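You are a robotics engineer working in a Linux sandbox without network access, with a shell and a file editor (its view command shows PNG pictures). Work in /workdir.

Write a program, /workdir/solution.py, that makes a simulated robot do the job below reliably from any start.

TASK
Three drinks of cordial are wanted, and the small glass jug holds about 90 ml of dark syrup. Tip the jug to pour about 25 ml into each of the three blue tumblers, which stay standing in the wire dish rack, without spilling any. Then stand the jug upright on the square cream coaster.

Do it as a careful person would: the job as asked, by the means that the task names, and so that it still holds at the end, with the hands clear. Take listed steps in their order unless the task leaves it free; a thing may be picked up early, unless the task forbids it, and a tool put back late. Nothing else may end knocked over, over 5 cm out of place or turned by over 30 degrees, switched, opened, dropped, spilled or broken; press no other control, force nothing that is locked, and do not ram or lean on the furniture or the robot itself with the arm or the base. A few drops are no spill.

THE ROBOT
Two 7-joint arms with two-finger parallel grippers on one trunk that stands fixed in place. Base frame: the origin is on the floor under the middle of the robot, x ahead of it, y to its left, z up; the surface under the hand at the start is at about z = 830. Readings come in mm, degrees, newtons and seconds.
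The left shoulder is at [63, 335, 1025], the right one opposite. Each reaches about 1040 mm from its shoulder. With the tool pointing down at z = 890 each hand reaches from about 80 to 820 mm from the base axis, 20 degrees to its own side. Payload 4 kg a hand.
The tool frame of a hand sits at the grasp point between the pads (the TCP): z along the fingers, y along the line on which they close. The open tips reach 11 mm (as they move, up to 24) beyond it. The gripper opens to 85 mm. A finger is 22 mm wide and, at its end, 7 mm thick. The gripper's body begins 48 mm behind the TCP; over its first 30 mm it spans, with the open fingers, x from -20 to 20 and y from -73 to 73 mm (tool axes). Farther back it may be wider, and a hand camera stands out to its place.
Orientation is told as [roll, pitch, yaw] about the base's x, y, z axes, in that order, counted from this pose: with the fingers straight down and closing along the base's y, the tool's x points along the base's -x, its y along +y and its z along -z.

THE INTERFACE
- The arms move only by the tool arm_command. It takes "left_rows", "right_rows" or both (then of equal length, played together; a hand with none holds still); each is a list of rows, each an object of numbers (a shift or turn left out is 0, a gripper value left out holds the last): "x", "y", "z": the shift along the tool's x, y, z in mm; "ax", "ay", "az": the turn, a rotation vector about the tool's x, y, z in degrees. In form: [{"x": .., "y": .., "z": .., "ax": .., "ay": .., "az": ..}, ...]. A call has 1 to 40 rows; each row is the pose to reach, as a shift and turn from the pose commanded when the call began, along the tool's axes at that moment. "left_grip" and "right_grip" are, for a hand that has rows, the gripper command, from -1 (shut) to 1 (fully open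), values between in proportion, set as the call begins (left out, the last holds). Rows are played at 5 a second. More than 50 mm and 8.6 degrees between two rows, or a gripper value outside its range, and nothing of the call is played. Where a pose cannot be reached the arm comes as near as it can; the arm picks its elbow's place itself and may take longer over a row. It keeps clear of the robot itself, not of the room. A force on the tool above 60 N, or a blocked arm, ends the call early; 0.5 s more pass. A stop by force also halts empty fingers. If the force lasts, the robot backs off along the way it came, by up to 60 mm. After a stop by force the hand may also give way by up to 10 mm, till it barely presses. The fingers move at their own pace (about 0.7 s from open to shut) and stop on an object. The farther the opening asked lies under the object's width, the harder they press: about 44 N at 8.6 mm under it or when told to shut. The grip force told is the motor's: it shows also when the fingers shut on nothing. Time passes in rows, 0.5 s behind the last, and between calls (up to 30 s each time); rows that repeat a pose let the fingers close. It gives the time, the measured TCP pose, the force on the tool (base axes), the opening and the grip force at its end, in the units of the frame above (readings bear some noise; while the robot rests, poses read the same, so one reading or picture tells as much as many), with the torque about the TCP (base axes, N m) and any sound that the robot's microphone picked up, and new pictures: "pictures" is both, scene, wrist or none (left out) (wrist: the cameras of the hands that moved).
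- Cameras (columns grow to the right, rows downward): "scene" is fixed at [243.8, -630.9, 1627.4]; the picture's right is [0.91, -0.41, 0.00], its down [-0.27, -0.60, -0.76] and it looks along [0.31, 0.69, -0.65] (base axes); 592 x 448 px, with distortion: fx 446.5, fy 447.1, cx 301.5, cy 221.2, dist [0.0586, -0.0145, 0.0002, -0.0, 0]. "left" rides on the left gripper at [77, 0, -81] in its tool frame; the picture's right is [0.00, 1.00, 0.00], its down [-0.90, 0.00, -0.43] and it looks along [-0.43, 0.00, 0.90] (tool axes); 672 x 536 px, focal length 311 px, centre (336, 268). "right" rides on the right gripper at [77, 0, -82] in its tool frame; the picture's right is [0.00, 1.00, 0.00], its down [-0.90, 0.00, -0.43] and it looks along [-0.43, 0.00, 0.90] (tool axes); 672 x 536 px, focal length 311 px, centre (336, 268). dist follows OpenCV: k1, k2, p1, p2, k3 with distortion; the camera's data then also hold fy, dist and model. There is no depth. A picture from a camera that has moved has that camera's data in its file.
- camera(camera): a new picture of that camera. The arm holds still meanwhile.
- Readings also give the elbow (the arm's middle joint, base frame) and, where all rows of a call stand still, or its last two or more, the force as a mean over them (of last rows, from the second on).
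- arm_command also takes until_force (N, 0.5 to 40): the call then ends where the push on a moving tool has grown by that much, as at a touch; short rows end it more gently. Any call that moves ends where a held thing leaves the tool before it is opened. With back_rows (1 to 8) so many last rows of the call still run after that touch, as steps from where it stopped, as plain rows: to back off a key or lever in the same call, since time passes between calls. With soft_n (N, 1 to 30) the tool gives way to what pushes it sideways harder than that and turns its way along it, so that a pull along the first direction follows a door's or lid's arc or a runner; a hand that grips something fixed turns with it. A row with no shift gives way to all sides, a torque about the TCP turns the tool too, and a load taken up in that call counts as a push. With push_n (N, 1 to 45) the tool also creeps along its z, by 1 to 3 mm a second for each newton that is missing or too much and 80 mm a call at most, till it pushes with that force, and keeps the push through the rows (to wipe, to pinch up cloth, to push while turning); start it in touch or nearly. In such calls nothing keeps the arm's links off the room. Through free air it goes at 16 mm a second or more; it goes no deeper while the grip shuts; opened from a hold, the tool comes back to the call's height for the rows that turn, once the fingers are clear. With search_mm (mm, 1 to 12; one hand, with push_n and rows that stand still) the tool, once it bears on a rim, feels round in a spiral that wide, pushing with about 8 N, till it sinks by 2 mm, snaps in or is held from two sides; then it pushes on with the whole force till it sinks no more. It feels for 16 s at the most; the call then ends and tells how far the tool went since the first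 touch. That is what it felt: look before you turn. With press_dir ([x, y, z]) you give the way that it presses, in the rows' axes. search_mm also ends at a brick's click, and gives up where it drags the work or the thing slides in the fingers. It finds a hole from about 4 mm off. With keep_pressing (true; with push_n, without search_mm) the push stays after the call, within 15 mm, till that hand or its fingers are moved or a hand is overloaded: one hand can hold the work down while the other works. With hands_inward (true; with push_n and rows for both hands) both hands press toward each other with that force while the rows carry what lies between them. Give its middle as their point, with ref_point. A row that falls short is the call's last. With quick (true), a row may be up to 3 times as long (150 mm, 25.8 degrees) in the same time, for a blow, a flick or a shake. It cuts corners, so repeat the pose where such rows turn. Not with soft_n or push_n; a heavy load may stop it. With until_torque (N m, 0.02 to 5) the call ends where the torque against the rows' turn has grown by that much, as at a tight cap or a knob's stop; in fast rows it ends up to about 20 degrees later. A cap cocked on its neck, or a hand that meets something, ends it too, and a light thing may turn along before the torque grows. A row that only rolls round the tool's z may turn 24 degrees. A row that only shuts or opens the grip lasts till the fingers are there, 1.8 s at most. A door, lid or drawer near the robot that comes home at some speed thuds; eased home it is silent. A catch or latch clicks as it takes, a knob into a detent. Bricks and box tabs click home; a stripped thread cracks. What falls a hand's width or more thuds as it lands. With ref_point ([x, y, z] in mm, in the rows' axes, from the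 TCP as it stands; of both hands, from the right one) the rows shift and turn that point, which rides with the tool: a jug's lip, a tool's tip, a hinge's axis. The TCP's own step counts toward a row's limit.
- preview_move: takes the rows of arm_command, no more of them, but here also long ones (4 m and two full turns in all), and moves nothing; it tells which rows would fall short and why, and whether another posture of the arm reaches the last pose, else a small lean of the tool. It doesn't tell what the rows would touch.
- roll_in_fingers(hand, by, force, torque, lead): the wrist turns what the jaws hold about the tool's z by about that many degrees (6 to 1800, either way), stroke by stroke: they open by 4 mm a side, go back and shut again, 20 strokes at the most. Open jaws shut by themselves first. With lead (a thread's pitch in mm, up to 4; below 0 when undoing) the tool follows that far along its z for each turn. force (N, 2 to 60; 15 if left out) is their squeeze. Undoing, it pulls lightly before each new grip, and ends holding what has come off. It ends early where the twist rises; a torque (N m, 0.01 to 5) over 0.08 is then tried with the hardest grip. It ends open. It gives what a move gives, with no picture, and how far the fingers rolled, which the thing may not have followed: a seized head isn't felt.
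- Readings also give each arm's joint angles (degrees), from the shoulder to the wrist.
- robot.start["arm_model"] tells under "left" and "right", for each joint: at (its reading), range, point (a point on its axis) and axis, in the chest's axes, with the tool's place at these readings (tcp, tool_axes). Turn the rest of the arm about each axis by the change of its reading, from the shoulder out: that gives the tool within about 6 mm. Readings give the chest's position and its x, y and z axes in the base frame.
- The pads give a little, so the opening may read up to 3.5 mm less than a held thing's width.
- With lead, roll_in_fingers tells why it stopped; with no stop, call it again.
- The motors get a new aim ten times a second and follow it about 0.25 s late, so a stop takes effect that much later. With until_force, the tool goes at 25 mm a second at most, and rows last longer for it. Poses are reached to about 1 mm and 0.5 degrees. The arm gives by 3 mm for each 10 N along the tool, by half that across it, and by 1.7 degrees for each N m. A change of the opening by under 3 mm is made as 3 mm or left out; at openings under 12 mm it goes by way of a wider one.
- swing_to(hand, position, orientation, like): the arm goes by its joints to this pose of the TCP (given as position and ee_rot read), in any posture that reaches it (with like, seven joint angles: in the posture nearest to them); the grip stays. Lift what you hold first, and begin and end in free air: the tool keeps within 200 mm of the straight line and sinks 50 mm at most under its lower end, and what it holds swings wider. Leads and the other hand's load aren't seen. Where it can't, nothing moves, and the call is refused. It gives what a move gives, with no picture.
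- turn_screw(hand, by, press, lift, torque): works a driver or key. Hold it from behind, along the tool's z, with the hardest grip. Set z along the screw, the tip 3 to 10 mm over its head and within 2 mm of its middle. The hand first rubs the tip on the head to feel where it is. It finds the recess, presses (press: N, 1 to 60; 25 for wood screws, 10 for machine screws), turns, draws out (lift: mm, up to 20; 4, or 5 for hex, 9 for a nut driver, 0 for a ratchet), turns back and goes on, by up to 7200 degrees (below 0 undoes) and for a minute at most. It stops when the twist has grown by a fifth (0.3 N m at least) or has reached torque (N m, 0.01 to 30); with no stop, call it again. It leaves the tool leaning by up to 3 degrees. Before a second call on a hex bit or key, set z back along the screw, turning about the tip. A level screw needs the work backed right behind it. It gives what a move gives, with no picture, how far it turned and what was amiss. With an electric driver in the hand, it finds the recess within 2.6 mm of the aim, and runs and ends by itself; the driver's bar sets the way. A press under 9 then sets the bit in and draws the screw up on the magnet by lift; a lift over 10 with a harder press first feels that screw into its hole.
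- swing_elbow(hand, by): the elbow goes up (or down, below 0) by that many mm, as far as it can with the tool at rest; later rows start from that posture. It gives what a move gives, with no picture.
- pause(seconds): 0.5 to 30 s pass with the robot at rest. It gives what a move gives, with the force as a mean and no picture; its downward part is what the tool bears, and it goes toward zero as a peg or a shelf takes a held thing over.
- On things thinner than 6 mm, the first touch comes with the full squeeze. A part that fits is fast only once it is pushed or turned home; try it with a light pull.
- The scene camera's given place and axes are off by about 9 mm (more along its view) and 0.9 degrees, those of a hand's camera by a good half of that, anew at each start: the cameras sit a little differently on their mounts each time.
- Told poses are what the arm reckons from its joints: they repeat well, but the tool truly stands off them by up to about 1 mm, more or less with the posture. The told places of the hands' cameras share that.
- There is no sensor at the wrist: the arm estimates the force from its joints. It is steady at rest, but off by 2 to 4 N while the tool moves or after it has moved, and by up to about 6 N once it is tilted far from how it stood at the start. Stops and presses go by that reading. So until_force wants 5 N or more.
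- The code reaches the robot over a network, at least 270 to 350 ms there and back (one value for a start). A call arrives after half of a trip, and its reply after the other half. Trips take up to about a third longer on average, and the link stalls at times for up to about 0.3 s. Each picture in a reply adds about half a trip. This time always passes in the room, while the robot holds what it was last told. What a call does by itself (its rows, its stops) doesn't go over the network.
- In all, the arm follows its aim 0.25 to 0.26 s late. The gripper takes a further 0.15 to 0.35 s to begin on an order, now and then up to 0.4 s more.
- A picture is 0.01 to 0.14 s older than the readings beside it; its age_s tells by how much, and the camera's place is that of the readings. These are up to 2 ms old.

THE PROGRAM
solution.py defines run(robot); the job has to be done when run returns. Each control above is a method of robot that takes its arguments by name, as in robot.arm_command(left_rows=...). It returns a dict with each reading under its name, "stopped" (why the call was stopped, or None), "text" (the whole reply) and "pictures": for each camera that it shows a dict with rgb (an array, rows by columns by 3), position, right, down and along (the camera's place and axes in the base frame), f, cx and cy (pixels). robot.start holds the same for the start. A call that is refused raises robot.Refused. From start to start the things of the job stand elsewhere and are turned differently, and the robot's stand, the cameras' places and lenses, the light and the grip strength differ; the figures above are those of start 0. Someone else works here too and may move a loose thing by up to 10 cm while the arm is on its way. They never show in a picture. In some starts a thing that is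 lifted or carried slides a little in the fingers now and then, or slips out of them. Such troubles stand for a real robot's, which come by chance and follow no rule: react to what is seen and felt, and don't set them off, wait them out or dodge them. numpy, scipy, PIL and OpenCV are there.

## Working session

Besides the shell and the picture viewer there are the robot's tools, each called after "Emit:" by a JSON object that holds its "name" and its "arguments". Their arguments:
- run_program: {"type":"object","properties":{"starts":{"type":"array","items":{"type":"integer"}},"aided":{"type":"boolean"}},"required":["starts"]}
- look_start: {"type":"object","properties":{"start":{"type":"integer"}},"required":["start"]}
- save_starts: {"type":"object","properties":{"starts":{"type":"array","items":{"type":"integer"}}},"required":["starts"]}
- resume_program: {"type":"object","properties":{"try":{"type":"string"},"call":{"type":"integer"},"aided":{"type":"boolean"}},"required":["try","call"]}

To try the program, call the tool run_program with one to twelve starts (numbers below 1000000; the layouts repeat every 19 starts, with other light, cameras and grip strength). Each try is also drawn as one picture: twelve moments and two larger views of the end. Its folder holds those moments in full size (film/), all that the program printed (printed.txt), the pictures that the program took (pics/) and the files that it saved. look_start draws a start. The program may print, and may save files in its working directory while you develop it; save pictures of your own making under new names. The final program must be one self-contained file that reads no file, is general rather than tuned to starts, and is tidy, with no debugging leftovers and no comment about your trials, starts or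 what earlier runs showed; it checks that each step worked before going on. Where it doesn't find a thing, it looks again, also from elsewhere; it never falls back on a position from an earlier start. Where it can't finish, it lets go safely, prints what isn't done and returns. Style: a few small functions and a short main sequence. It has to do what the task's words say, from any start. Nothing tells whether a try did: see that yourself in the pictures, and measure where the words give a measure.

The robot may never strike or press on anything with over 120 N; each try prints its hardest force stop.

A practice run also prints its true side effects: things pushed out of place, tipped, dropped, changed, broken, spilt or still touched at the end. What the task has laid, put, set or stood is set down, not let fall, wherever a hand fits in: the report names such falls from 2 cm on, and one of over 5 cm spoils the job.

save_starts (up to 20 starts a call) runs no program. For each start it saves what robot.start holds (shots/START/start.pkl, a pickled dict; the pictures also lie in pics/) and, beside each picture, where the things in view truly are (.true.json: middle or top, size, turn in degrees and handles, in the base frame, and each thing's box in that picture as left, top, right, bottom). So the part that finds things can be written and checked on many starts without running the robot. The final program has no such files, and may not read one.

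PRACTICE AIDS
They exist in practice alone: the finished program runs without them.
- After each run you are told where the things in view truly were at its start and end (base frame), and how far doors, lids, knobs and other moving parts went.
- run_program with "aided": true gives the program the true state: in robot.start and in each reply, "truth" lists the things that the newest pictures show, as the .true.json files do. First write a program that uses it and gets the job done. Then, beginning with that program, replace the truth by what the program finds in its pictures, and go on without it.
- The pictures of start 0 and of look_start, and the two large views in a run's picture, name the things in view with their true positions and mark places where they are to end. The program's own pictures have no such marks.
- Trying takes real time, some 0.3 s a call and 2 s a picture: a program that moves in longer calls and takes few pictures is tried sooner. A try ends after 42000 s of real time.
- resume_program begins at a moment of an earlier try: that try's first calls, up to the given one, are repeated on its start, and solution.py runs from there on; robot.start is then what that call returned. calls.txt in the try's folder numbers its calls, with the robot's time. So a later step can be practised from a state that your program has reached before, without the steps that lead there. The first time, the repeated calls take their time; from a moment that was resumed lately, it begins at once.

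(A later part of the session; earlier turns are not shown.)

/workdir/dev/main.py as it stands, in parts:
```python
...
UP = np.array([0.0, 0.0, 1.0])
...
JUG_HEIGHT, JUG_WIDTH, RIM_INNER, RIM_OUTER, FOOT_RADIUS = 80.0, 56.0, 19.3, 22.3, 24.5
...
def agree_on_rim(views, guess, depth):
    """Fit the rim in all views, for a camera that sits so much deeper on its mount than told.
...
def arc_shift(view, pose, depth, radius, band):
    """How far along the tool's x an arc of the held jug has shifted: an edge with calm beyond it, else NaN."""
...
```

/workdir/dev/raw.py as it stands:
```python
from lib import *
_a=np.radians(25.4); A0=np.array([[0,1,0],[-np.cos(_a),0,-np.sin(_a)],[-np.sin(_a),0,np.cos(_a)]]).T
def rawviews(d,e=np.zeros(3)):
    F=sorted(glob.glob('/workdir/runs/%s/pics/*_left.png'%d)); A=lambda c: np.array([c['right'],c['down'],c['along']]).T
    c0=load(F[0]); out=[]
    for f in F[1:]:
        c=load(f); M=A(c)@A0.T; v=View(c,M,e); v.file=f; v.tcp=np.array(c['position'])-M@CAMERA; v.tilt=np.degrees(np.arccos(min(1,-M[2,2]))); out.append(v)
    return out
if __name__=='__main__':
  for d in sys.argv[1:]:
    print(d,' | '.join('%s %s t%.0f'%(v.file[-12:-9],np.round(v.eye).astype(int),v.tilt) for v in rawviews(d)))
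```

```bash
cd /workdir; cat solution.py
```

```text
"""Pour three drinks of syrup from the glass jug into the blue tumblers, then stand the jug on the coaster.

The left hand takes the jug from above, with the handle on the side away from its camera, and tips it
about its lip. How much stays in the jug follows from how far it is tipped.
Lengths are in mm, angles in degrees, places in the base frame.
"""
from dataclasses import dataclass
from itertools import chain

import cv2
import numpy as np
from scipy.ndimage import map_coordinates
from scipy.spatial.transform import Rotation

# The robot: tool axes with the fingers down, the hand's camera in the tool frame, an elbow-up posture.
UP = np.array([0.0, 0.0, 1.0])
SHOULDER = np.array([63.0, 335.0, 1025.0])
DOWN = np.diag([-1.0, 1.0, -1.0])
TCP = np.zeros(3)
CAMERA = np.array([77.0, 0.0, -81.0])
ELBOW_UP = [30, 15, 0, 70, 0, 95, 120]
LOOKOUTS = [(420, 100, 0), (620, 0, 38), (420, -120, 0), (600, 280, 0), (440, 380, 0)]  # x, y, tilt

# The things: sizes and heights, and the jug's lip in the tool frame while it is held.
COUNTER = 830.0
COASTER_TOP, COASTER_HALF = COUNTER + 8, 42.5
TUMBLER_RIM, TUMBLER_RADIUS = COUNTER + 158, 34.0
JUG_HEIGHT, JUG_WIDTH, RIM_INNER, RIM_OUTER, FOOT_RADIUS = 80.0, 56.0, 19.3, 22.3, 24.5
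HANDLE = [(22, 1), (28, 3), (34, 4), (40, 7), (46, 13)]  # its top: from the jug's axis, and under the rim
GRIP_DEPTH, SLACK = 39.0, 5.0
LIP = np.array([RIM_OUTER, 0.0, -GRIP_DEPTH])
RIM_SEEN, TUMBLER_SEEN, TUMBLER_GLIMPSED = 0.15, 0.6, 0.25  # the least scores in a picture

# The syrup: ml in a drink, and ml that stay in the jug against its tilt.
DRINKS, DRINK, NOMINAL_FILL = 3, 25.0, 90.0
KEPT = ([6, 13, 24, 38, 58, 71, 82, 93, 105], [98, 91.3, 85.3, 78.4, 69.8, 65, 60, 53, 45])
BACK = 12.0  # so much less tilt stops the flow


class Setback(Exception):
    """A step didn't work."""


@dataclass
class Job:
    jug: np.ndarray = None
    row: np.ndarray = None
    coaster: np.ndarray = None
    syrup: float = None
    poured: int = 0


@dataclass
class Hold:
    """How the jug sits in the fingers: whether by its belly, how much less tipped, its foot how far shifted."""
    firm: bool = True
    sag: float = 0.0
    foot: float = 0.0


# ---- Geometry ----

def unit(angle):
    angle = np.radians(angle)
    return np.stack([np.cos(angle), np.sin(angle), 0 * angle], -1)


def bearing(vector):
    return np.degrees(np.arctan2(vector[..., 1], vector[..., 0]))


def heading(point):
    return bearing(point - SHOULDER)


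def span(vector):
    return np.hypot(vector[..., 0], vector[..., 1])


def axes(yaw, tilt):
    return Rotation.from_euler("yz", [-tilt, yaw], degrees=True).as_matrix() @ DOWN


def circle(radius, count):
    return radius * unit(np.arange(count) * 360 / count)


def grid(centre, half, step):
    ticks = np.arange(-half, half + step / 2, step)
    return centre + np.stack(np.meshgrid(ticks, ticks, [0.0]), -1).reshape(-1, 3)


def worktop(height, reach):
    points = grid(np.array([550.0, 0.0, height]), 520, 5)
    return points[(points[:, 0] > 240) & (span(points - SHOULDER) < reach)]


def peak(points, scores):
    scores = np.nan_to_num(scores)
    return points[scores.argmax()], scores.max()


# ---- Seeing ----

class View:
    """A hand camera's picture, read at points of the base frame."""

    def __init__(self, picture, frame=DOWN, camera_error=TCP):
        self.picture, self.frame = picture, frame
        self.eye = np.array(picture["position"]) + frame @ camera_error
        logs = np.log(cv2.GaussianBlur(picture["rgb"].astype(np.float32), (0, 0), 0.7) + 8)
        tint = logs[..., 2] - logs[..., 0]
        self.layers = {"light": logs[..., 1], "blue": np.clip((tint - np.median(tint) - 0.15) / 0.2, 0, 1)}

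    def read(self, centres, pattern, layer="light"):
        """Values at a pattern of points about each centre; NaN outside the picture."""
        camera, rays = self.picture, centres[:, None] + pattern - self.eye
        scale = camera["f"] / np.maximum(rays @ camera["along"], 1e-3)
        pixels = [camera["cy"] + scale * (rays @ camera["down"]), camera["cx"] + scale * (rays @ camera["right"])]
        return map_coordinates(self.layers[layer], pixels, order=1, cval=np.nan)


def spot(view, points, sign, core, surround, contrast):
    """Where a patch is lighter (sign 1) or darker (-1) than its surround on nearly all sides, or None."""
    inside = np.sort(sign * view.read(points, circle(core, 8)))[:, 1]
    outside = np.min([sign * view.read(points, circle(radius, 16)) for radius in surround], 0)
    place, score = peak(points, inside - np.quantile(outside, 0.93, axis=1))
    return place if score > contrast else None


def spot_jug(view):
    place = spot(view, worktop(COUNTER + JUG_HEIGHT - 20, 720), -1, 8, (22, 32, 44), 1.2)
    return None if place is None else place + 20 * UP


def spot_coaster(view):
    place = spot(view, worktop(COASTER_TOP, 800), 1, 34, (66,), 0.6)
    return None if place is None else fit_coaster(view, place, 0.7)


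def spot_tumblers(view):
    rims, score = fit_tumblers(view)
    return rims if score > TUMBLER_GLIMPSED else None


def fit_tumblers(view):
    """The middles of the tumblers' rims from left to right, and the score of the least clear one."""
    points, rims = worktop(TUMBLER_RIM, 1000), []
    scores = tumbler_scores(view, points)
    for _ in range(DRINKS):
        rim, score = peak(points, scores)
        scores[span(points - rim) < 2 * TUMBLER_RADIUS] = 0
        near = grid(rim, 6, 1)
        rims.append(peak(near, tumbler_scores(view, near))[0])
    return np.array(sorted(rims, key=lambda rim: -rim[1])), score


def tumbler_scores(view, points):
    """How much each point looks like the middle of a blue disc whose far edge stands out."""
    far = unit(bearing(points - view.eye)[:, None] + np.linspace(-75, 75, 15))
    edge = sum(view.read(points, (TUMBLER_RADIUS - band) * far, "blue")
               - view.read(points, (TUMBLER_RADIUS + band) * far, "blue") for band in (1, 3, 5)) / 3
    return edge.mean(1) * view.read(points, circle(20, 12), "blue").mean(1)


def fit_coaster(view, guess, least):
    """The middle of a light square near the guess, or None if a smaller share of its outline shows."""
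    normals, along = np.repeat([0, 90, 180, 270], 10), np.tile(np.linspace(-36, 36, 10), 4)[:, None]
    for half, step, band in ((30, 3, 4.0), (4, 1, 1.5)):
        points, scores = grid(guess, half, step), []
        for turn in np.arange(0, 90, 1.5 * step):
            inner, outer = (view.read(points, r * unit(normals + turn) + along * unit(normals + turn + 90))
                            for r in (COASTER_HALF - band, COASTER_HALF + band))
            scores.append(np.nan_to_num(np.clip(2 * (inner - outer), 0, 1)).mean(1))
        guess, score = peak(points, np.max(scores, 0))
    return guess if score > least else None


def rim_scores(view, points, band):
    """How much each point looks like the middle of the jug's rim: an even ring with two edges."""
    inside, inner, outer, outside = (view.read(points, circle(radius + offset, 48))
                                     for radius in (RIM_INNER, RIM_OUTER) for offset in (-band, band))
    ring = (inner + outer) / 2
    edges = np.minimum(abs(inner - inside), 0.3) + np.minimum(abs(outer - outside), 0.5)
    flaws = 0.6 * np.minimum(abs(outer - inner), 0.5) + np.minimum(abs(ring - np.median(ring, 1)[:, None]), 0.3)
    return np.nan_to_num((edges - flaws).mean(1))


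def fit_rim(view, guess, half):
    """The middle of the jug's rim near the guess, and how well it fits."""
    if half > 3:
        points = grid(guess, half, 1)
        guess, half = peak(points, rim_scores(view, points, 1.1))[0], 1
    points = grid(guess, half, 0.25)
    return peak(points, rim_scores(view, points, 0.6))


def agree_on_rim(views, guess, depth):
    """Fit the rim in all views, for a camera that sits so much deeper on its mount than told.

    Gives the merit of the fit, the rim's middle and the camera's offset in the tool frame.
    """
    model = np.vstack([np.c_[np.eye(2), -view.frame[:2, :2]] for view in views])
    places = np.tile(guess[:2], (len(views), 1))
    for half in (24, 2, 2):
        fits = [fit_rim(view, np.array([*place, guess[2] + depth]), half) for view, place in zip(views, places)]
        seen = np.array([rim[:2] for rim, _ in fits])
        solution = np.linalg.lstsq(model, seen.ravel(), rcond=None)[0]
        places = (model @ solution).reshape(-1, 2)
    scores = [score for _, score in fits]
    merit = (np.mean(scores) + min(scores)) / 2 - 0.1 * span(places - seen).max()
    return merit, np.array([*solution[:2], guess[2]]), np.array([*solution[2:], depth])


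def handle_bearing(views, rim):
    """The way in which both the handle's root and its bow show two edges and a calm flank in all views, or None."""
    angles, marks = np.arange(0, 360, 2.0), []
    across = np.linspace(-7, 7, 15)[:, None] * unit(angles + 90)[:, None]
    for radius, depth in HANDLE:
        strips = np.mean([[view.read(rim + (radius + step) * unit(angles) - depth * UP, across) for view in views]
                          for step in (-1.5, -0.5, 0.5, 1.5)], 0)
        steps = abs(np.diff(strips))
        edges = np.minimum(steps[..., 2:6].max(-1), steps[..., 8:12].max(-1))
        marks.append(np.clip(np.fmin.reduce(edges - steps[..., [0, -1]].min(-1)), 0, 0.2))
    scores = np.sqrt(marks[0] * sum(marks[1:]))
    angle, score = peak(angles, scores)
    _, rival = peak(angles, scores * (abs((angles - angle + 180) % 360 - 180) > 25))
    return angle if score > 1.4 * rival + 0.02 else None


def syrup_volume(view, rim):
    """The ml in the jug, from how far under the rim the syrup meets the far wall."""
    levels = np.arange(47, 65, 0.2)
    radii = (22.6 - 0.13 * (levels - 55))[:, None, None]
    centres, far = rim + np.outer(levels - JUG_HEIGHT, UP), unit(bearing(rim - view.eye) + np.linspace(-35, 35, 29))
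    wall, syrup = (np.exp(view.read(centres, (radii + band) * far)) for band in (0.5, -0.5))
    level, contrast = peak(levels, np.median(wall - syrup, 1) / syrup.mean())
    return 89 + 1.63 * (level - 56) if contrast > 0.15 else NOMINAL_FILL


def arc_shift(view, pose, depth, radius, band):
    """How far along the tool's x an arc of the held jug has shifted: an edge with calm beyond it, else NaN."""
    tcp, frame = pose
    points, arc = grid(np.array([2.0, 0.0, depth]), 10, 0.2), unit(np.linspace(-45, 45, 31)) @ frame.T
    rings = [view.read(tcp + points @ frame.T, (radius + step * band) * arc) for step in (-1, 1, 4, 7)]
    steps = np.minimum(abs(np.diff(rings, axis=0)), 0.15)
    shift, score = peak(points[:, 0], (steps[0] - steps[1:].max(0)).mean(1))
    return shift if score > 0.023 else np.nan


# ---- Moving ----

class Hand:
    """The left hand. A state is (x, y, z, yaw, tilt) of a point ref that rides with the tool."""

    def __init__(self, robot):
        self.robot, self.reply, self.hold = robot, robot.start, None
        self.camera_error, self.calibrated, self.surveys = np.zeros(3), False, 0

    def pose(self):
        turn = Rotation.from_euler("xyz", self.reply["left_ee_rot"], degrees=True).as_matrix()
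        return np.array(self.reply["left_position"]), turn @ DOWN

    def state(self, ref=TCP):
        tcp, frame = self.pose()
        yaw = heading(tcp) + (bearing(frame[:, 1]) - 90 - heading(tcp)) % 360
        return np.array([*(tcp + frame @ ref), yaw, np.degrees(np.arctan2(frame[:, 2] @ unit(yaw), -frame[2, 2]))])

    def row(self, state, ref):
        (tcp, frame), goal = self.pose(), axes(*state[3:])
        shift = frame.T @ (state[:3] - goal @ ref - tcp)
        turn = Rotation.from_matrix(frame.T @ goal).as_rotvec(degrees=True)
        return dict(zip(("x", "y", "z", "ax", "ay", "az"), map(float, [*shift, *turn])))

    def play(self, states, ref=TCP, **options):
        """Go through the states. Tells whether a touch that until_force waited for ended the move."""
        for first in range(0, len(states), 40):
            part = states[first:first + 40]
            self.reply = self.robot.arm_command(left_rows=[self.row(state, ref) for state in part], **options)
            self.feel_load()
            if self.reply["stopped"] and "until_force" in options:
                return True
            if self.reply["stopped"] or np.linalg.norm(list(self.row(part[-1], ref).values())) > 6:
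                raise Setback(self.reply["stopped"] or "the arm fell short of its aim")
        return False

    def move(self, point, yaw, tilt=0.0, ref=TCP, mm=36.0, deg=8.0, **options):
        """Go straight to a state with an easy start and end, by at most mm and deg a row."""
        start, goal = self.state(ref), np.array([*point, yaw, tilt])
        turn = np.hypot(*(goal - start)[3:])
        way = np.linalg.norm((goal - start)[:3]) + np.radians(turn) * np.linalg.norm(ref)
        steps = np.r_[0.3, 0.7, np.ones(max(0, int(max(way / mm, turn / deg)) - 1)), 0.7, 0.3]
        return self.play(start + np.outer(np.cumsum(steps) / steps.sum(), goal - start), ref, **options)

    def grip(self, command):
        self.hold = None
        self.play([self.state()] * 6, left_grip=command)

    def slack(self):
        """How much narrower the grip is than the jug's belly; the jug tapers toward its rim."""
        return JUG_WIDTH - self.reply["left_opening"]

    def feel_load(self):
        """Raise a setback, once, when the jug has left the fingers or has slid down to its neck."""
        if self.hold and self.reply["left_finger_force"] < 5:
            self.hold = None
            raise Setback("the jug slipped out of the fingers")
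        if self.hold and self.hold.firm and self.slack() > SLACK:
            self.hold.firm = False
            raise Setback("the jug slid down in the fingers")

    def look(self):
        return View(self.robot.camera(camera="left")["pictures"]["left"], self.pose()[1], self.camera_error)

    def look_down(self, point, yaw, aside=20):
        """A view from above a point and so far to its side."""
        self.move(point + 140 * UP, yaw, ref=CAMERA - [aside, 0, 0])
        return self.look()

    def withdraw(self):
        """Back out from under the shelf, or rise, and bring the hand upright over the open worktop."""
        x, y, z, yaw, tilt = self.state()
        if tilt > 10:
            self.move([x - 170, y, 1070], yaw, min(tilt, 40), mm=25, deg=5)
        elif z < 1000:
            self.move([x, y, 1000], yaw, mm=20)
        self.move([min(x, 480), max(y, -120), 1045], yaw, mm=28, deg=6)


def make_room(hand):
    """Park the right arm at its own side and bring the left one into its elbow-up posture."""
    robot = hand.robot
    robot.swing_to(hand="right", position=[420, -520, 1200], orientation=[0, 0, -60],
                   like=robot.start["right_joint angles"])
    hand.reply = robot.swing_to(hand="left", position=[400, 100, 1150], orientation=[0, 0, 20], like=ELBOW_UP)


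def search(hand, spotter, name, views=()):
    """Find a thing in the given views, else from one lookout after another."""
    def tour():
        hand.withdraw()
        for x, y, tilt in LOOKOUTS:
            lookout = np.array([x, y, 1100.0])
            hand.move(lookout, heading(lookout) + 30, tilt, mm=28, deg=5)
            yield hand.look()

    for view in chain(views, tour()):
        place = spotter(view)
        if place is not None:
            return place
    raise Setback(f"{name} could not be found")


# ---- The steps ----

def survey_jug(hand, guess):
    """The rim's middle and the handle's bearing from four views; None for what these don't agree on.

    The views also tell how the camera sits on its mount; its depth is set once, by the jug on the counter.
    """
    hand.surveys += 1
    yaws = heading(guess) + 35 * (hand.surveys % 3) + np.array([65, 145, 225, 225])
    views = [hand.look_down(guess, yaw, aside) for yaw, aside in zip(yaws, (20, 20, 20, 77))]
    fits = [agree_on_rim(views, guess, depth) for depth in np.arange(-21, 22, 1.5)]
    merit, rim, error = max(fits, key=lambda fit: fit[0])
    if merit < RIM_SEEN:
        return None, None
    if hand.calibrated:
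        rim, error = rim + error[2] * UP, error * [1, 1, 0]
    hand.camera_error, hand.calibrated = hand.camera_error + error, True
    return rim, handle_bearing([View(view.picture, view.frame, hand.camera_error) for view in views[:3]], rim)


def take_jug(hand, job):
    rim, handle = survey_jug(hand, job.jug)
    if rim is None:
        job.jug = search(hand, spot_jug, "the jug")
        raise Setback("the jug was not made out where it was last seen")
    job.jug = rim
    if handle is None:
        raise Setback("the jug's handle was not made out")
    yaw = heading(job.jug) + np.clip((handle - heading(job.jug)) % 360, 25, 335)
    hand.move(job.jug + 30 * UP, yaw)
    view = hand.look()
    if fit_rim(view, job.jug, 2)[1] < RIM_SEEN:
        raise Setback("the jug has moved")
    job.syrup = job.syrup or syrup_volume(view, job.jug)
    if hand.move(job.jug - GRIP_DEPTH * UP, yaw, mm=10, until_force=10):
        raise Setback("the fingers met something on their way down")
    hand.grip(0)
    if abs(hand.slack()) > SLACK:
        raise Setback("the fingers did not close on the jug's belly")
    hand.hold = Hold()
    hand.move(job.jug + 100 * UP, yaw, mm=15)


def survey_tumblers(hand, job):
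    """With the jug in hand, find the tumblers' rims from close by. Tells whether they were seen."""
    for side in (40, 20, 0, 80):
        middle = np.median(job.row, 0)
        hand.withdraw()
        hand.move([480, middle[1] + side, 1045], heading(middle) + 25, mm=25)
        hand.move(middle + [-40, side, 110], heading(middle) + 20, 38, mm=20, deg=4)
        rims, score = fit_tumblers(hand.look())
        if score > TUMBLER_GLIMPSED:
            job.row = rims
        if score > TUMBLER_SEEN:
            return True
    job.row = search(hand, spot_tumblers, "the tumblers")
    return False


def pouring_state(rim, tilt):
    """The lip's state over a tumbler: the stream clings to the jug, so the lip is short of the middle."""
    yaw = heading(rim) + 20
    height = np.interp(tilt, [30, 50, 60, 76, 100], [92, 66, 58, 58, 78])
    return np.array([*(rim - 12 * unit(yaw) + height * UP), yaw, tilt])


def check_hold(hand, view):
    """Note the jug's sag, if it shows: a sag shifts the foot and the lip apart, a mere slide both alike."""
    foot = arc_shift(view, hand.pose(), JUG_HEIGHT - GRIP_DEPTH, FOOT_RADIUS, 0.45)
    lip = arc_shift(view, hand.pose(), -GRIP_DEPTH, RIM_INNER, -0.27)
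    sag = 0.63 * foot - 0.46 * lip
    if sag > -1.5:
        hand.hold.sag, hand.hold.foot = sag, foot
    if foot > min(hand.hold.foot + 3.5, 9):
        raise Setback("the jug has shifted too far in the fingers")


def pour_drink(hand, job):
    """Pour into the next tumbler, if it still stands where it was seen; top up if the jug sags meanwhile."""
    rim = job.row[job.poured]
    brimming, drained = np.interp(job.syrup - DRINK * (job.poured + np.arange(2)), *KEPT)
    over = pouring_state(rim, brimming - BACK + hand.hold.sag)
    hand.move(over[:3], *over[3:], ref=LIP, mm=14, deg=2)
    view, near = hand.look(), grid(rim, 16, 2)
    if peak(near, tumbler_scores(view, near))[1] < TUMBLER_SEEN:
        return False
    check_hold(hand, view)
    for _ in range(3):
        start, end = hand.state()[4], drained + hand.hold.sag
        tilts = np.interp(np.arange(1, 49), [0, 22, 35, 40], [start, end, end, end - BACK])  # tip, hold, ease back
        hand.play([pouring_state(rim, tilt) for tilt in tilts], LIP)
        check_hold(hand, hand.look())
        if drained + hand.hold.sag < end + 1.5:
            break
    job.poured += 1
    return True


def pour_drinks(hand, job):
    for _ in range(4):
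        in_place = survey_tumblers(hand, job)
        while in_place and job.poured < DRINKS:
            in_place = pour_drink(hand, job)
        if in_place:
            return
    raise Setback("the jug could not be brought over a tumbler")


def set_down(hand, job, rim, yaw):
    """Lower the jug until it stands with its rim there, let go and rise; held by its neck, it hangs lower."""
    hand.move(rim - (GRIP_DEPTH + 12) * UP, yaw, mm=3, until_force=6)
    if hand.state()[2] > rim[2] - GRIP_DEPTH + 12 + 5 * hand.slack():
        raise Setback("the jug met something on its way down")
    job.jug = rim
    hand.grip(1)
    hand.move(rim + 70 * UP, yaw, mm=15)


def stand_jug(hand, job):
    yaw = 60
    hand.withdraw()
    hand.move([480, job.coaster[1], 1030], yaw, mm=28, deg=6)
    for _ in range(4):
        hand.move(job.coaster + 45 * unit(yaw) + 170 * UP, yaw, mm=28)
        job.coaster = search(hand, spot_coaster, "the coaster", [hand.look()])
        hand.move(job.coaster + 170 * UP, yaw, mm=28)
        blocked = hand.move(job.coaster + 65 * UP, yaw, mm=20, until_force=10)
        seen = fit_coaster(hand.look(), job.coaster, 0.4)
        if not blocked and seen is not None and span(seen - job.coaster) < 6:
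            break
        hand.move(job.coaster + 170 * UP, yaw, mm=20)
    else:
        raise Setback("the jug could not be brought over the coaster")
    set_down(hand, job, job.coaster + JUG_HEIGHT * UP, yaw)
    view = hand.look_down(job.jug, yaw)
    (rim, score), seen = fit_rim(view, job.jug, 20), fit_coaster(view, job.coaster, 0.4)
    if score < RIM_SEEN / 2 or seen is None or span(rim - seen) > 15:
        raise Setback("the jug was not seen in the middle of the coaster")


def let_go(hand, job):
    """Put the jug back where it last stood if it is in hand, and take the open hand clear."""
    if hand.hold:
        if span(hand.state()[:3] - job.jug) > 20:
            hand.withdraw()
            hand.move(job.jug + 100 * UP, hand.state()[3], mm=25)
        yaw = hand.state()[3]
        hand.move(job.jug + 20 * UP, yaw, mm=15)
        set_down(hand, job, job.jug, yaw)
    else:
        hand.grip(1)
    hand.withdraw()


def find_things(hand, job):
    views = [View(hand.robot.start["pictures"][side]) for side in ("right", "left")]
    make_room(hand)
    job.jug = search(hand, spot_jug, "the jug", views)
    job.row = search(hand, spot_tumblers, "the tumblers", views)
    job.coaster = search(hand, spot_coaster, "the coaster", views)


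def serve(hand, job):
    """Do what is left of the job, beginning with an empty hand."""
    take_jug(hand, job)
    if job.poured < DRINKS:
        pour_drinks(hand, job)
    stand_jug(hand, job)


def worked(step, hand, job):
    try:
        step(hand, job)
    except (Setback, hand.robot.Refused) as setback:
        print("Setback:", setback)
        return False
    return True


def run(robot):
    hand, job, done = Hand(robot), Job(), False
    if worked(find_things, hand, job):
        for _ in range(8):
            done = worked(serve, hand, job)
            clear = any(worked(let_go, hand, job) for _ in range(4))
            if not clear:
                print("Not done: the hand could not be taken clear.")
            if done or not clear:
                break
    if not done:
        print(f"Not done: {DRINKS - job.poured} of the drinks, and standing the jug on the coaster.")
```

View /workdir/runs/047_start318/film.png

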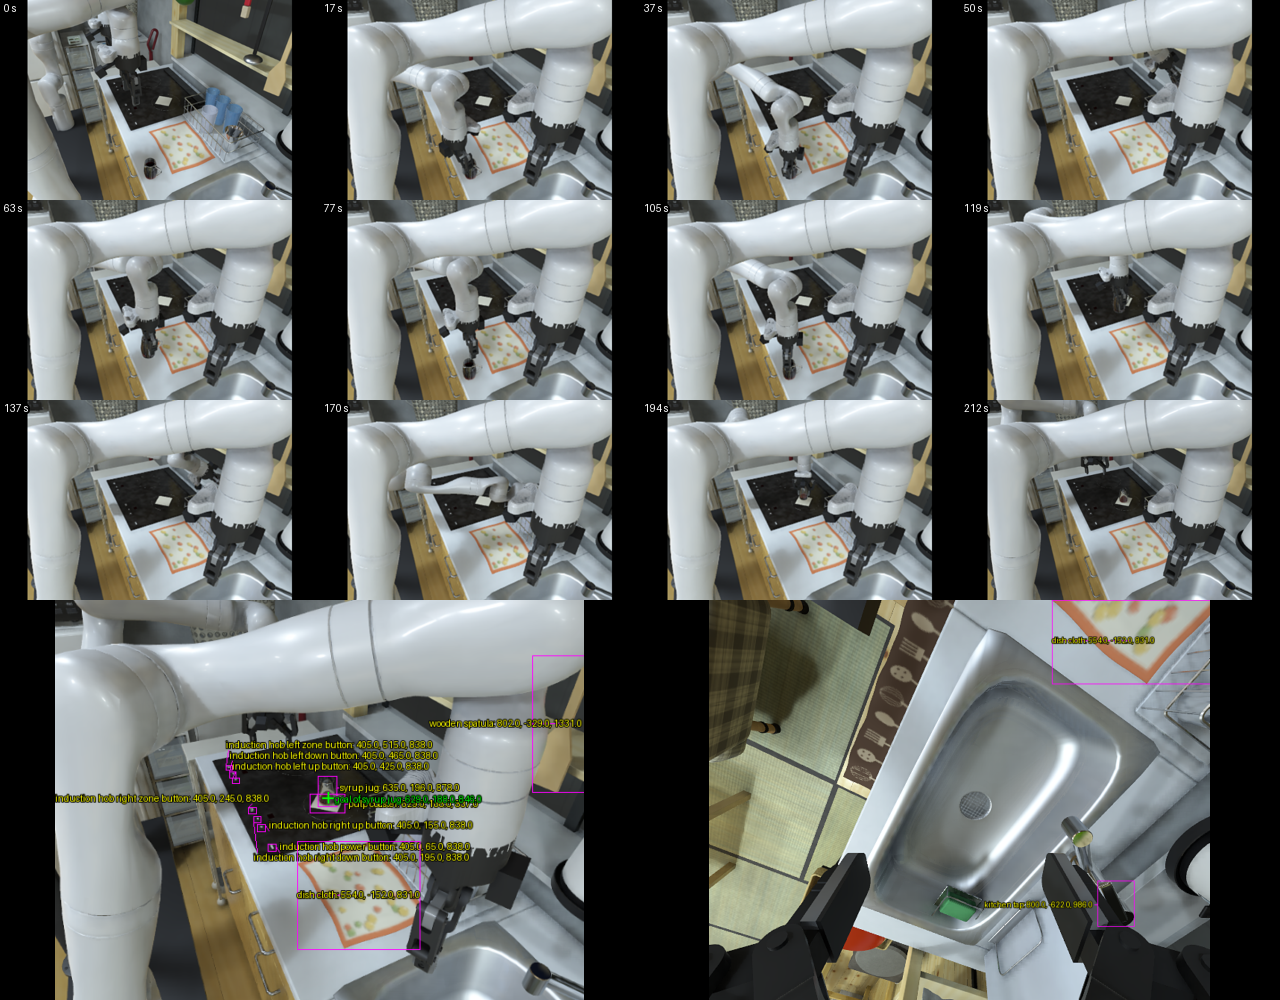

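```bash
cd /workdir; cmp runs/047_start318/solution.py solution.py && echo "same as run"; cut -c1-200 runs/047_start318/calls.txt | head -90; ls runs/047_start318/pics; cat dev/t41.py; for d in runs/047_*; do echo "$d: $(cat $d/printed.txt)"; done
```

```text
same as run
1 2.7 s swing_to
2 4.8 s swing_to
3 9.1 s arm_command
4 9.5 s camera
5 13.0 s arm_command
6 13.4 s camera
7 17.1 s arm_command
8 17.4 s camera
9 19.3 s arm_command
10 19.6 s camera
11 30.9 s arm_command
12 31.2 s camera
13 35.3 s arm_command
14 37.3 s arm_command
15 40.6 s arm_command
16 43.0 s arm_command
17 45.5 s arm_command
18 50.2 s arm_command
19 50.6 s camera
20 53.7 s arm_command
21 54.1 s camera
22 57.1 s arm_command
23 59.9 s arm_command
24 63.2 s arm_command
25 65.7 s arm_command
26 70.9 s arm_command
27 73.0 s arm_command
28 75.7 s arm_command
29 77.4 s arm_command
30 79.6 s arm_command
31 82.9 s arm_command
32 83.3 s camera
33 86.9 s arm_command
34 87.3 s camera
35 90.8 s arm_command
36 91.2 s camera
37 93.1 s arm_command
38 93.5 s camera
39 105.0 s arm_command
40 105.4 s camera
41 109.4 s arm_command
42 111.4 s arm_command
43 114.7 s arm_command
44 116.9 s arm_command
45 119.5 s arm_command
46 123.7 s arm_command
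47 124.1 s camera
48 127.3 s arm_command
49 127.7 s camera
50 137.0 s arm_command
51 139.4 s arm_command
52 139.8 s camera
53 142.7 s arm_command
54 143.1 s camera
55 153.1 s arm_command
56 156.4 s arm_command
57 156.7 s camera
58 159.5 s arm_command
59 159.8 s camera
60 169.7 s arm_command
61 172.9 s arm_command
62 173.3 s camera
63 176.6 s arm_command
64 179.5 s arm_command
65 183.5 s arm_command
66 186.2 s arm_command
67 186.6 s camera
68 188.5 s arm_command
69 193.6 s arm_command
70 194.0 s camera
71 197.5 s arm_command
72 199.6 s arm_command
73 202.5 s arm_command
74 204.2 s arm_command
75 204.9 s camera
76 207.2 s arm_command
77 209.0 s arm_command
78 211.7 s arm_command
000_left.json
000_left.png
000_right.json
000_right.png
000_scene.json
000_scene.png
005_left.json
005_left.png
007_left.json
007_left.png
010_left.json
010_left.png
012_left.json
012_left.png
015_left.json
015_left.png
025_left.json
025_left.png
027_left.json
027_left.png
043_left.json
043_left.png
045_left.json
045_left.png
048_left.json
048_left.png
050_left.json
050_left.png
053_left.json
053_left.png
062_left.json
062_left.png
065_left.json
065_left.png
069_left.json
069_left.png
071_left.json
071_left.png
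075_left.json
075_left.png
077_left.json
077_left.png
081_left.json
081_left.png
087_left.json
087_left.png
091_left.json
091_left.png
097_left.json
097_left.png
from raw import *
def hold(d,k=4,n=9):
    V=rawviews(d); g=V[k].tcp*[1,1,0]+910*UP
    m,rim,e=max((agree_on_rim(V[k-4:k],g,h) for h in np.arange(-21,22,1.5)),key=lambda f:f[0]); print(d,'cam',e,'rim',rim); ims=[]; o=[]
    for v in [v for v in rawviews(d,e)[k+1:] if v.tilt>20][:n]:
        P=(v.tcp,v.frame); f=arc_shift(v,P,41,FOOT_RADIUS,.45); l=arc_shift(v,P,-39,RIM_INNER,-.27)
        o.append('%s t%.0f f%.1f l%.1f sag %.1f'%(v.file[-12:-9],v.tilt,f,l,.63*f-.46*l)); ims.append(v.picture['rgb'][150:536,236:436,::-1])
    print(' | '.join(o)); return np.hstack(ims)
if __name__=='__main__':
    I=[hold(d,n=7) for d in sys.argv[1:]]; w=max(i.shape[1] for i in I)
    im=np.vstack([np.pad(i,((0,0),(0,w-i.shape[1]),(0,0))) for i in I]); cv2.imwrite('/tmp/m.png',(255*(im/255.)**.7).astype(np.uint8))
runs/047_start304: 
runs/047_start305: 
runs/047_start306: 
runs/047_start308: 
runs/047_start309: 
runs/047_start310: 
runs/047_start311: 
runs/047_start313: 
runs/047_start317: 
runs/047_start318: Setback: the jug has shifted too far in the fingers
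runs/047_start320: 
runs/047_start322: 
```

```bash
cd /workdir/dev; python3 - <<'EOF'
from raw import *
d='047_start318'
V=rawviews(d)
for i,v in enumerate(V): print(i,v.file[-12:],np.round(v.tcp,1),round(float(v.tilt),1))
k=4
g=V[k].tcp*[1,1,0]+910*UP
m,rim,e=max((agree_on_rim(V[k-4:k],g,h) for h in np.arange(-21,22,1.5)),key=lambda f:f[0]); print('cam',e,'rim',rim)
ims=[]
for v in [v for v in rawviews(d,e)[k+1:] if v.tilt>20][:5]:
    P=(v.tcp,v.frame); f=arc_shift(v,P,41,FOOT_RADIUS,.45); l=arc_shift(v,P,-39,RIM_INNER,-.27)
    print(v.file[-12:],'t%.0f f%.1f l%.1f sag %.1f'%(v.tilt,f,l,.63*f-.46*l)); ims.append(v.picture['rgb'][150:536,211:461,::-1])
im=np.hstack(ims); cv2.imwrite('/tmp/m.png',(255*(im/255.)**.7).astype(np.uint8))
EOF
```

```text
0 005_left.png [ 407.1 -215.   969.4] 0.4
1 007_left.png [ 333.7 -197.5  966.8] 0.4
2 010_left.png [ 304.9 -266.6  967.2] 0.1
3 012_left.png [ 357.9 -249.7  967.7] 0.4
4 015_left.png [ 362.6 -243.9  938.4] 0.0
5 025_left.png [ 777.9  -69.5 1097.5] 38.2
6 027_left.png [ 843.6  -30.6 1048.6] 43.3
7 043_left.png [ 378.9 -187.3  966.3] 0.5
8 045_left.png [ 309.9 -216.8  967.3] 0.3
9 048_left.png [ 325.8 -288.8  967. ] 0.0
10 050_left.png [ 360.3 -244.5  967.5] 0.2
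11 053_left.png [ 358.1 -243.5  938.3] 0.0
12 062_left.png [ 771.6  -70.2 1097.8] 38.1
13 065_left.png [ 842.1  -31.7 1049.9] 43.8
14 069_left.png [ 844.8  -31.5 1046.2] 55.7
15 071_left.png [ 844.8 -115.2 1045.5] 55.6
16 075_left.png [ 844.7 -115.3 1052.6] 66.0
17 077_left.png [ 844.2 -198.9 1050.1] 65.9
18 081_left.png [ 841.7 -197.3 1064.7] 79.3
19 087_left.png [ 653.9  232.  1005.3] 0.0
20 091_left.png [628.4 190.6 901.3] 0.3
21 097_left.png [656.9 239.8 975.5] 0.6
cam [  4.4   4.  -16.5] rim [ 361.8 -243.6  910. ]
025_left.png t38 f4.6 l0.4 sag 2.7
027_left.png t43 f10.6 l1.2 sag 6.1
062_left.png t38 f-0.0 l-2.6 sag 1.2
065_left.png t44 f-0.0 l-2.4 sag 1.1
069_left.png t56 f0.2 l-2.0 sag 1.0
```

View /tmp/m.png

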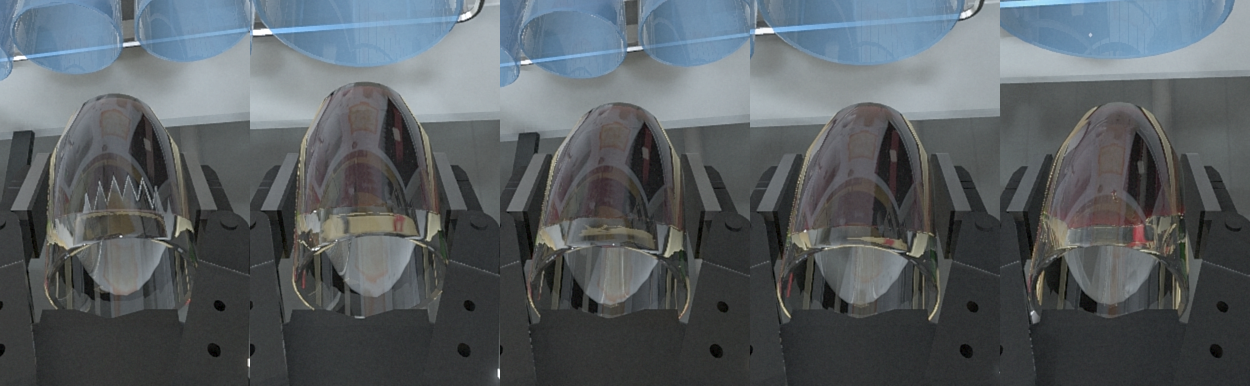

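```bash
cd /workdir; cmp solution.py runs/047_start318/solution.py && echo "solution.py is the version of run 047"; python3 -m py_compile solution.py && echo compiles
```

```text
solution.py is the version of run 047
compiles
```

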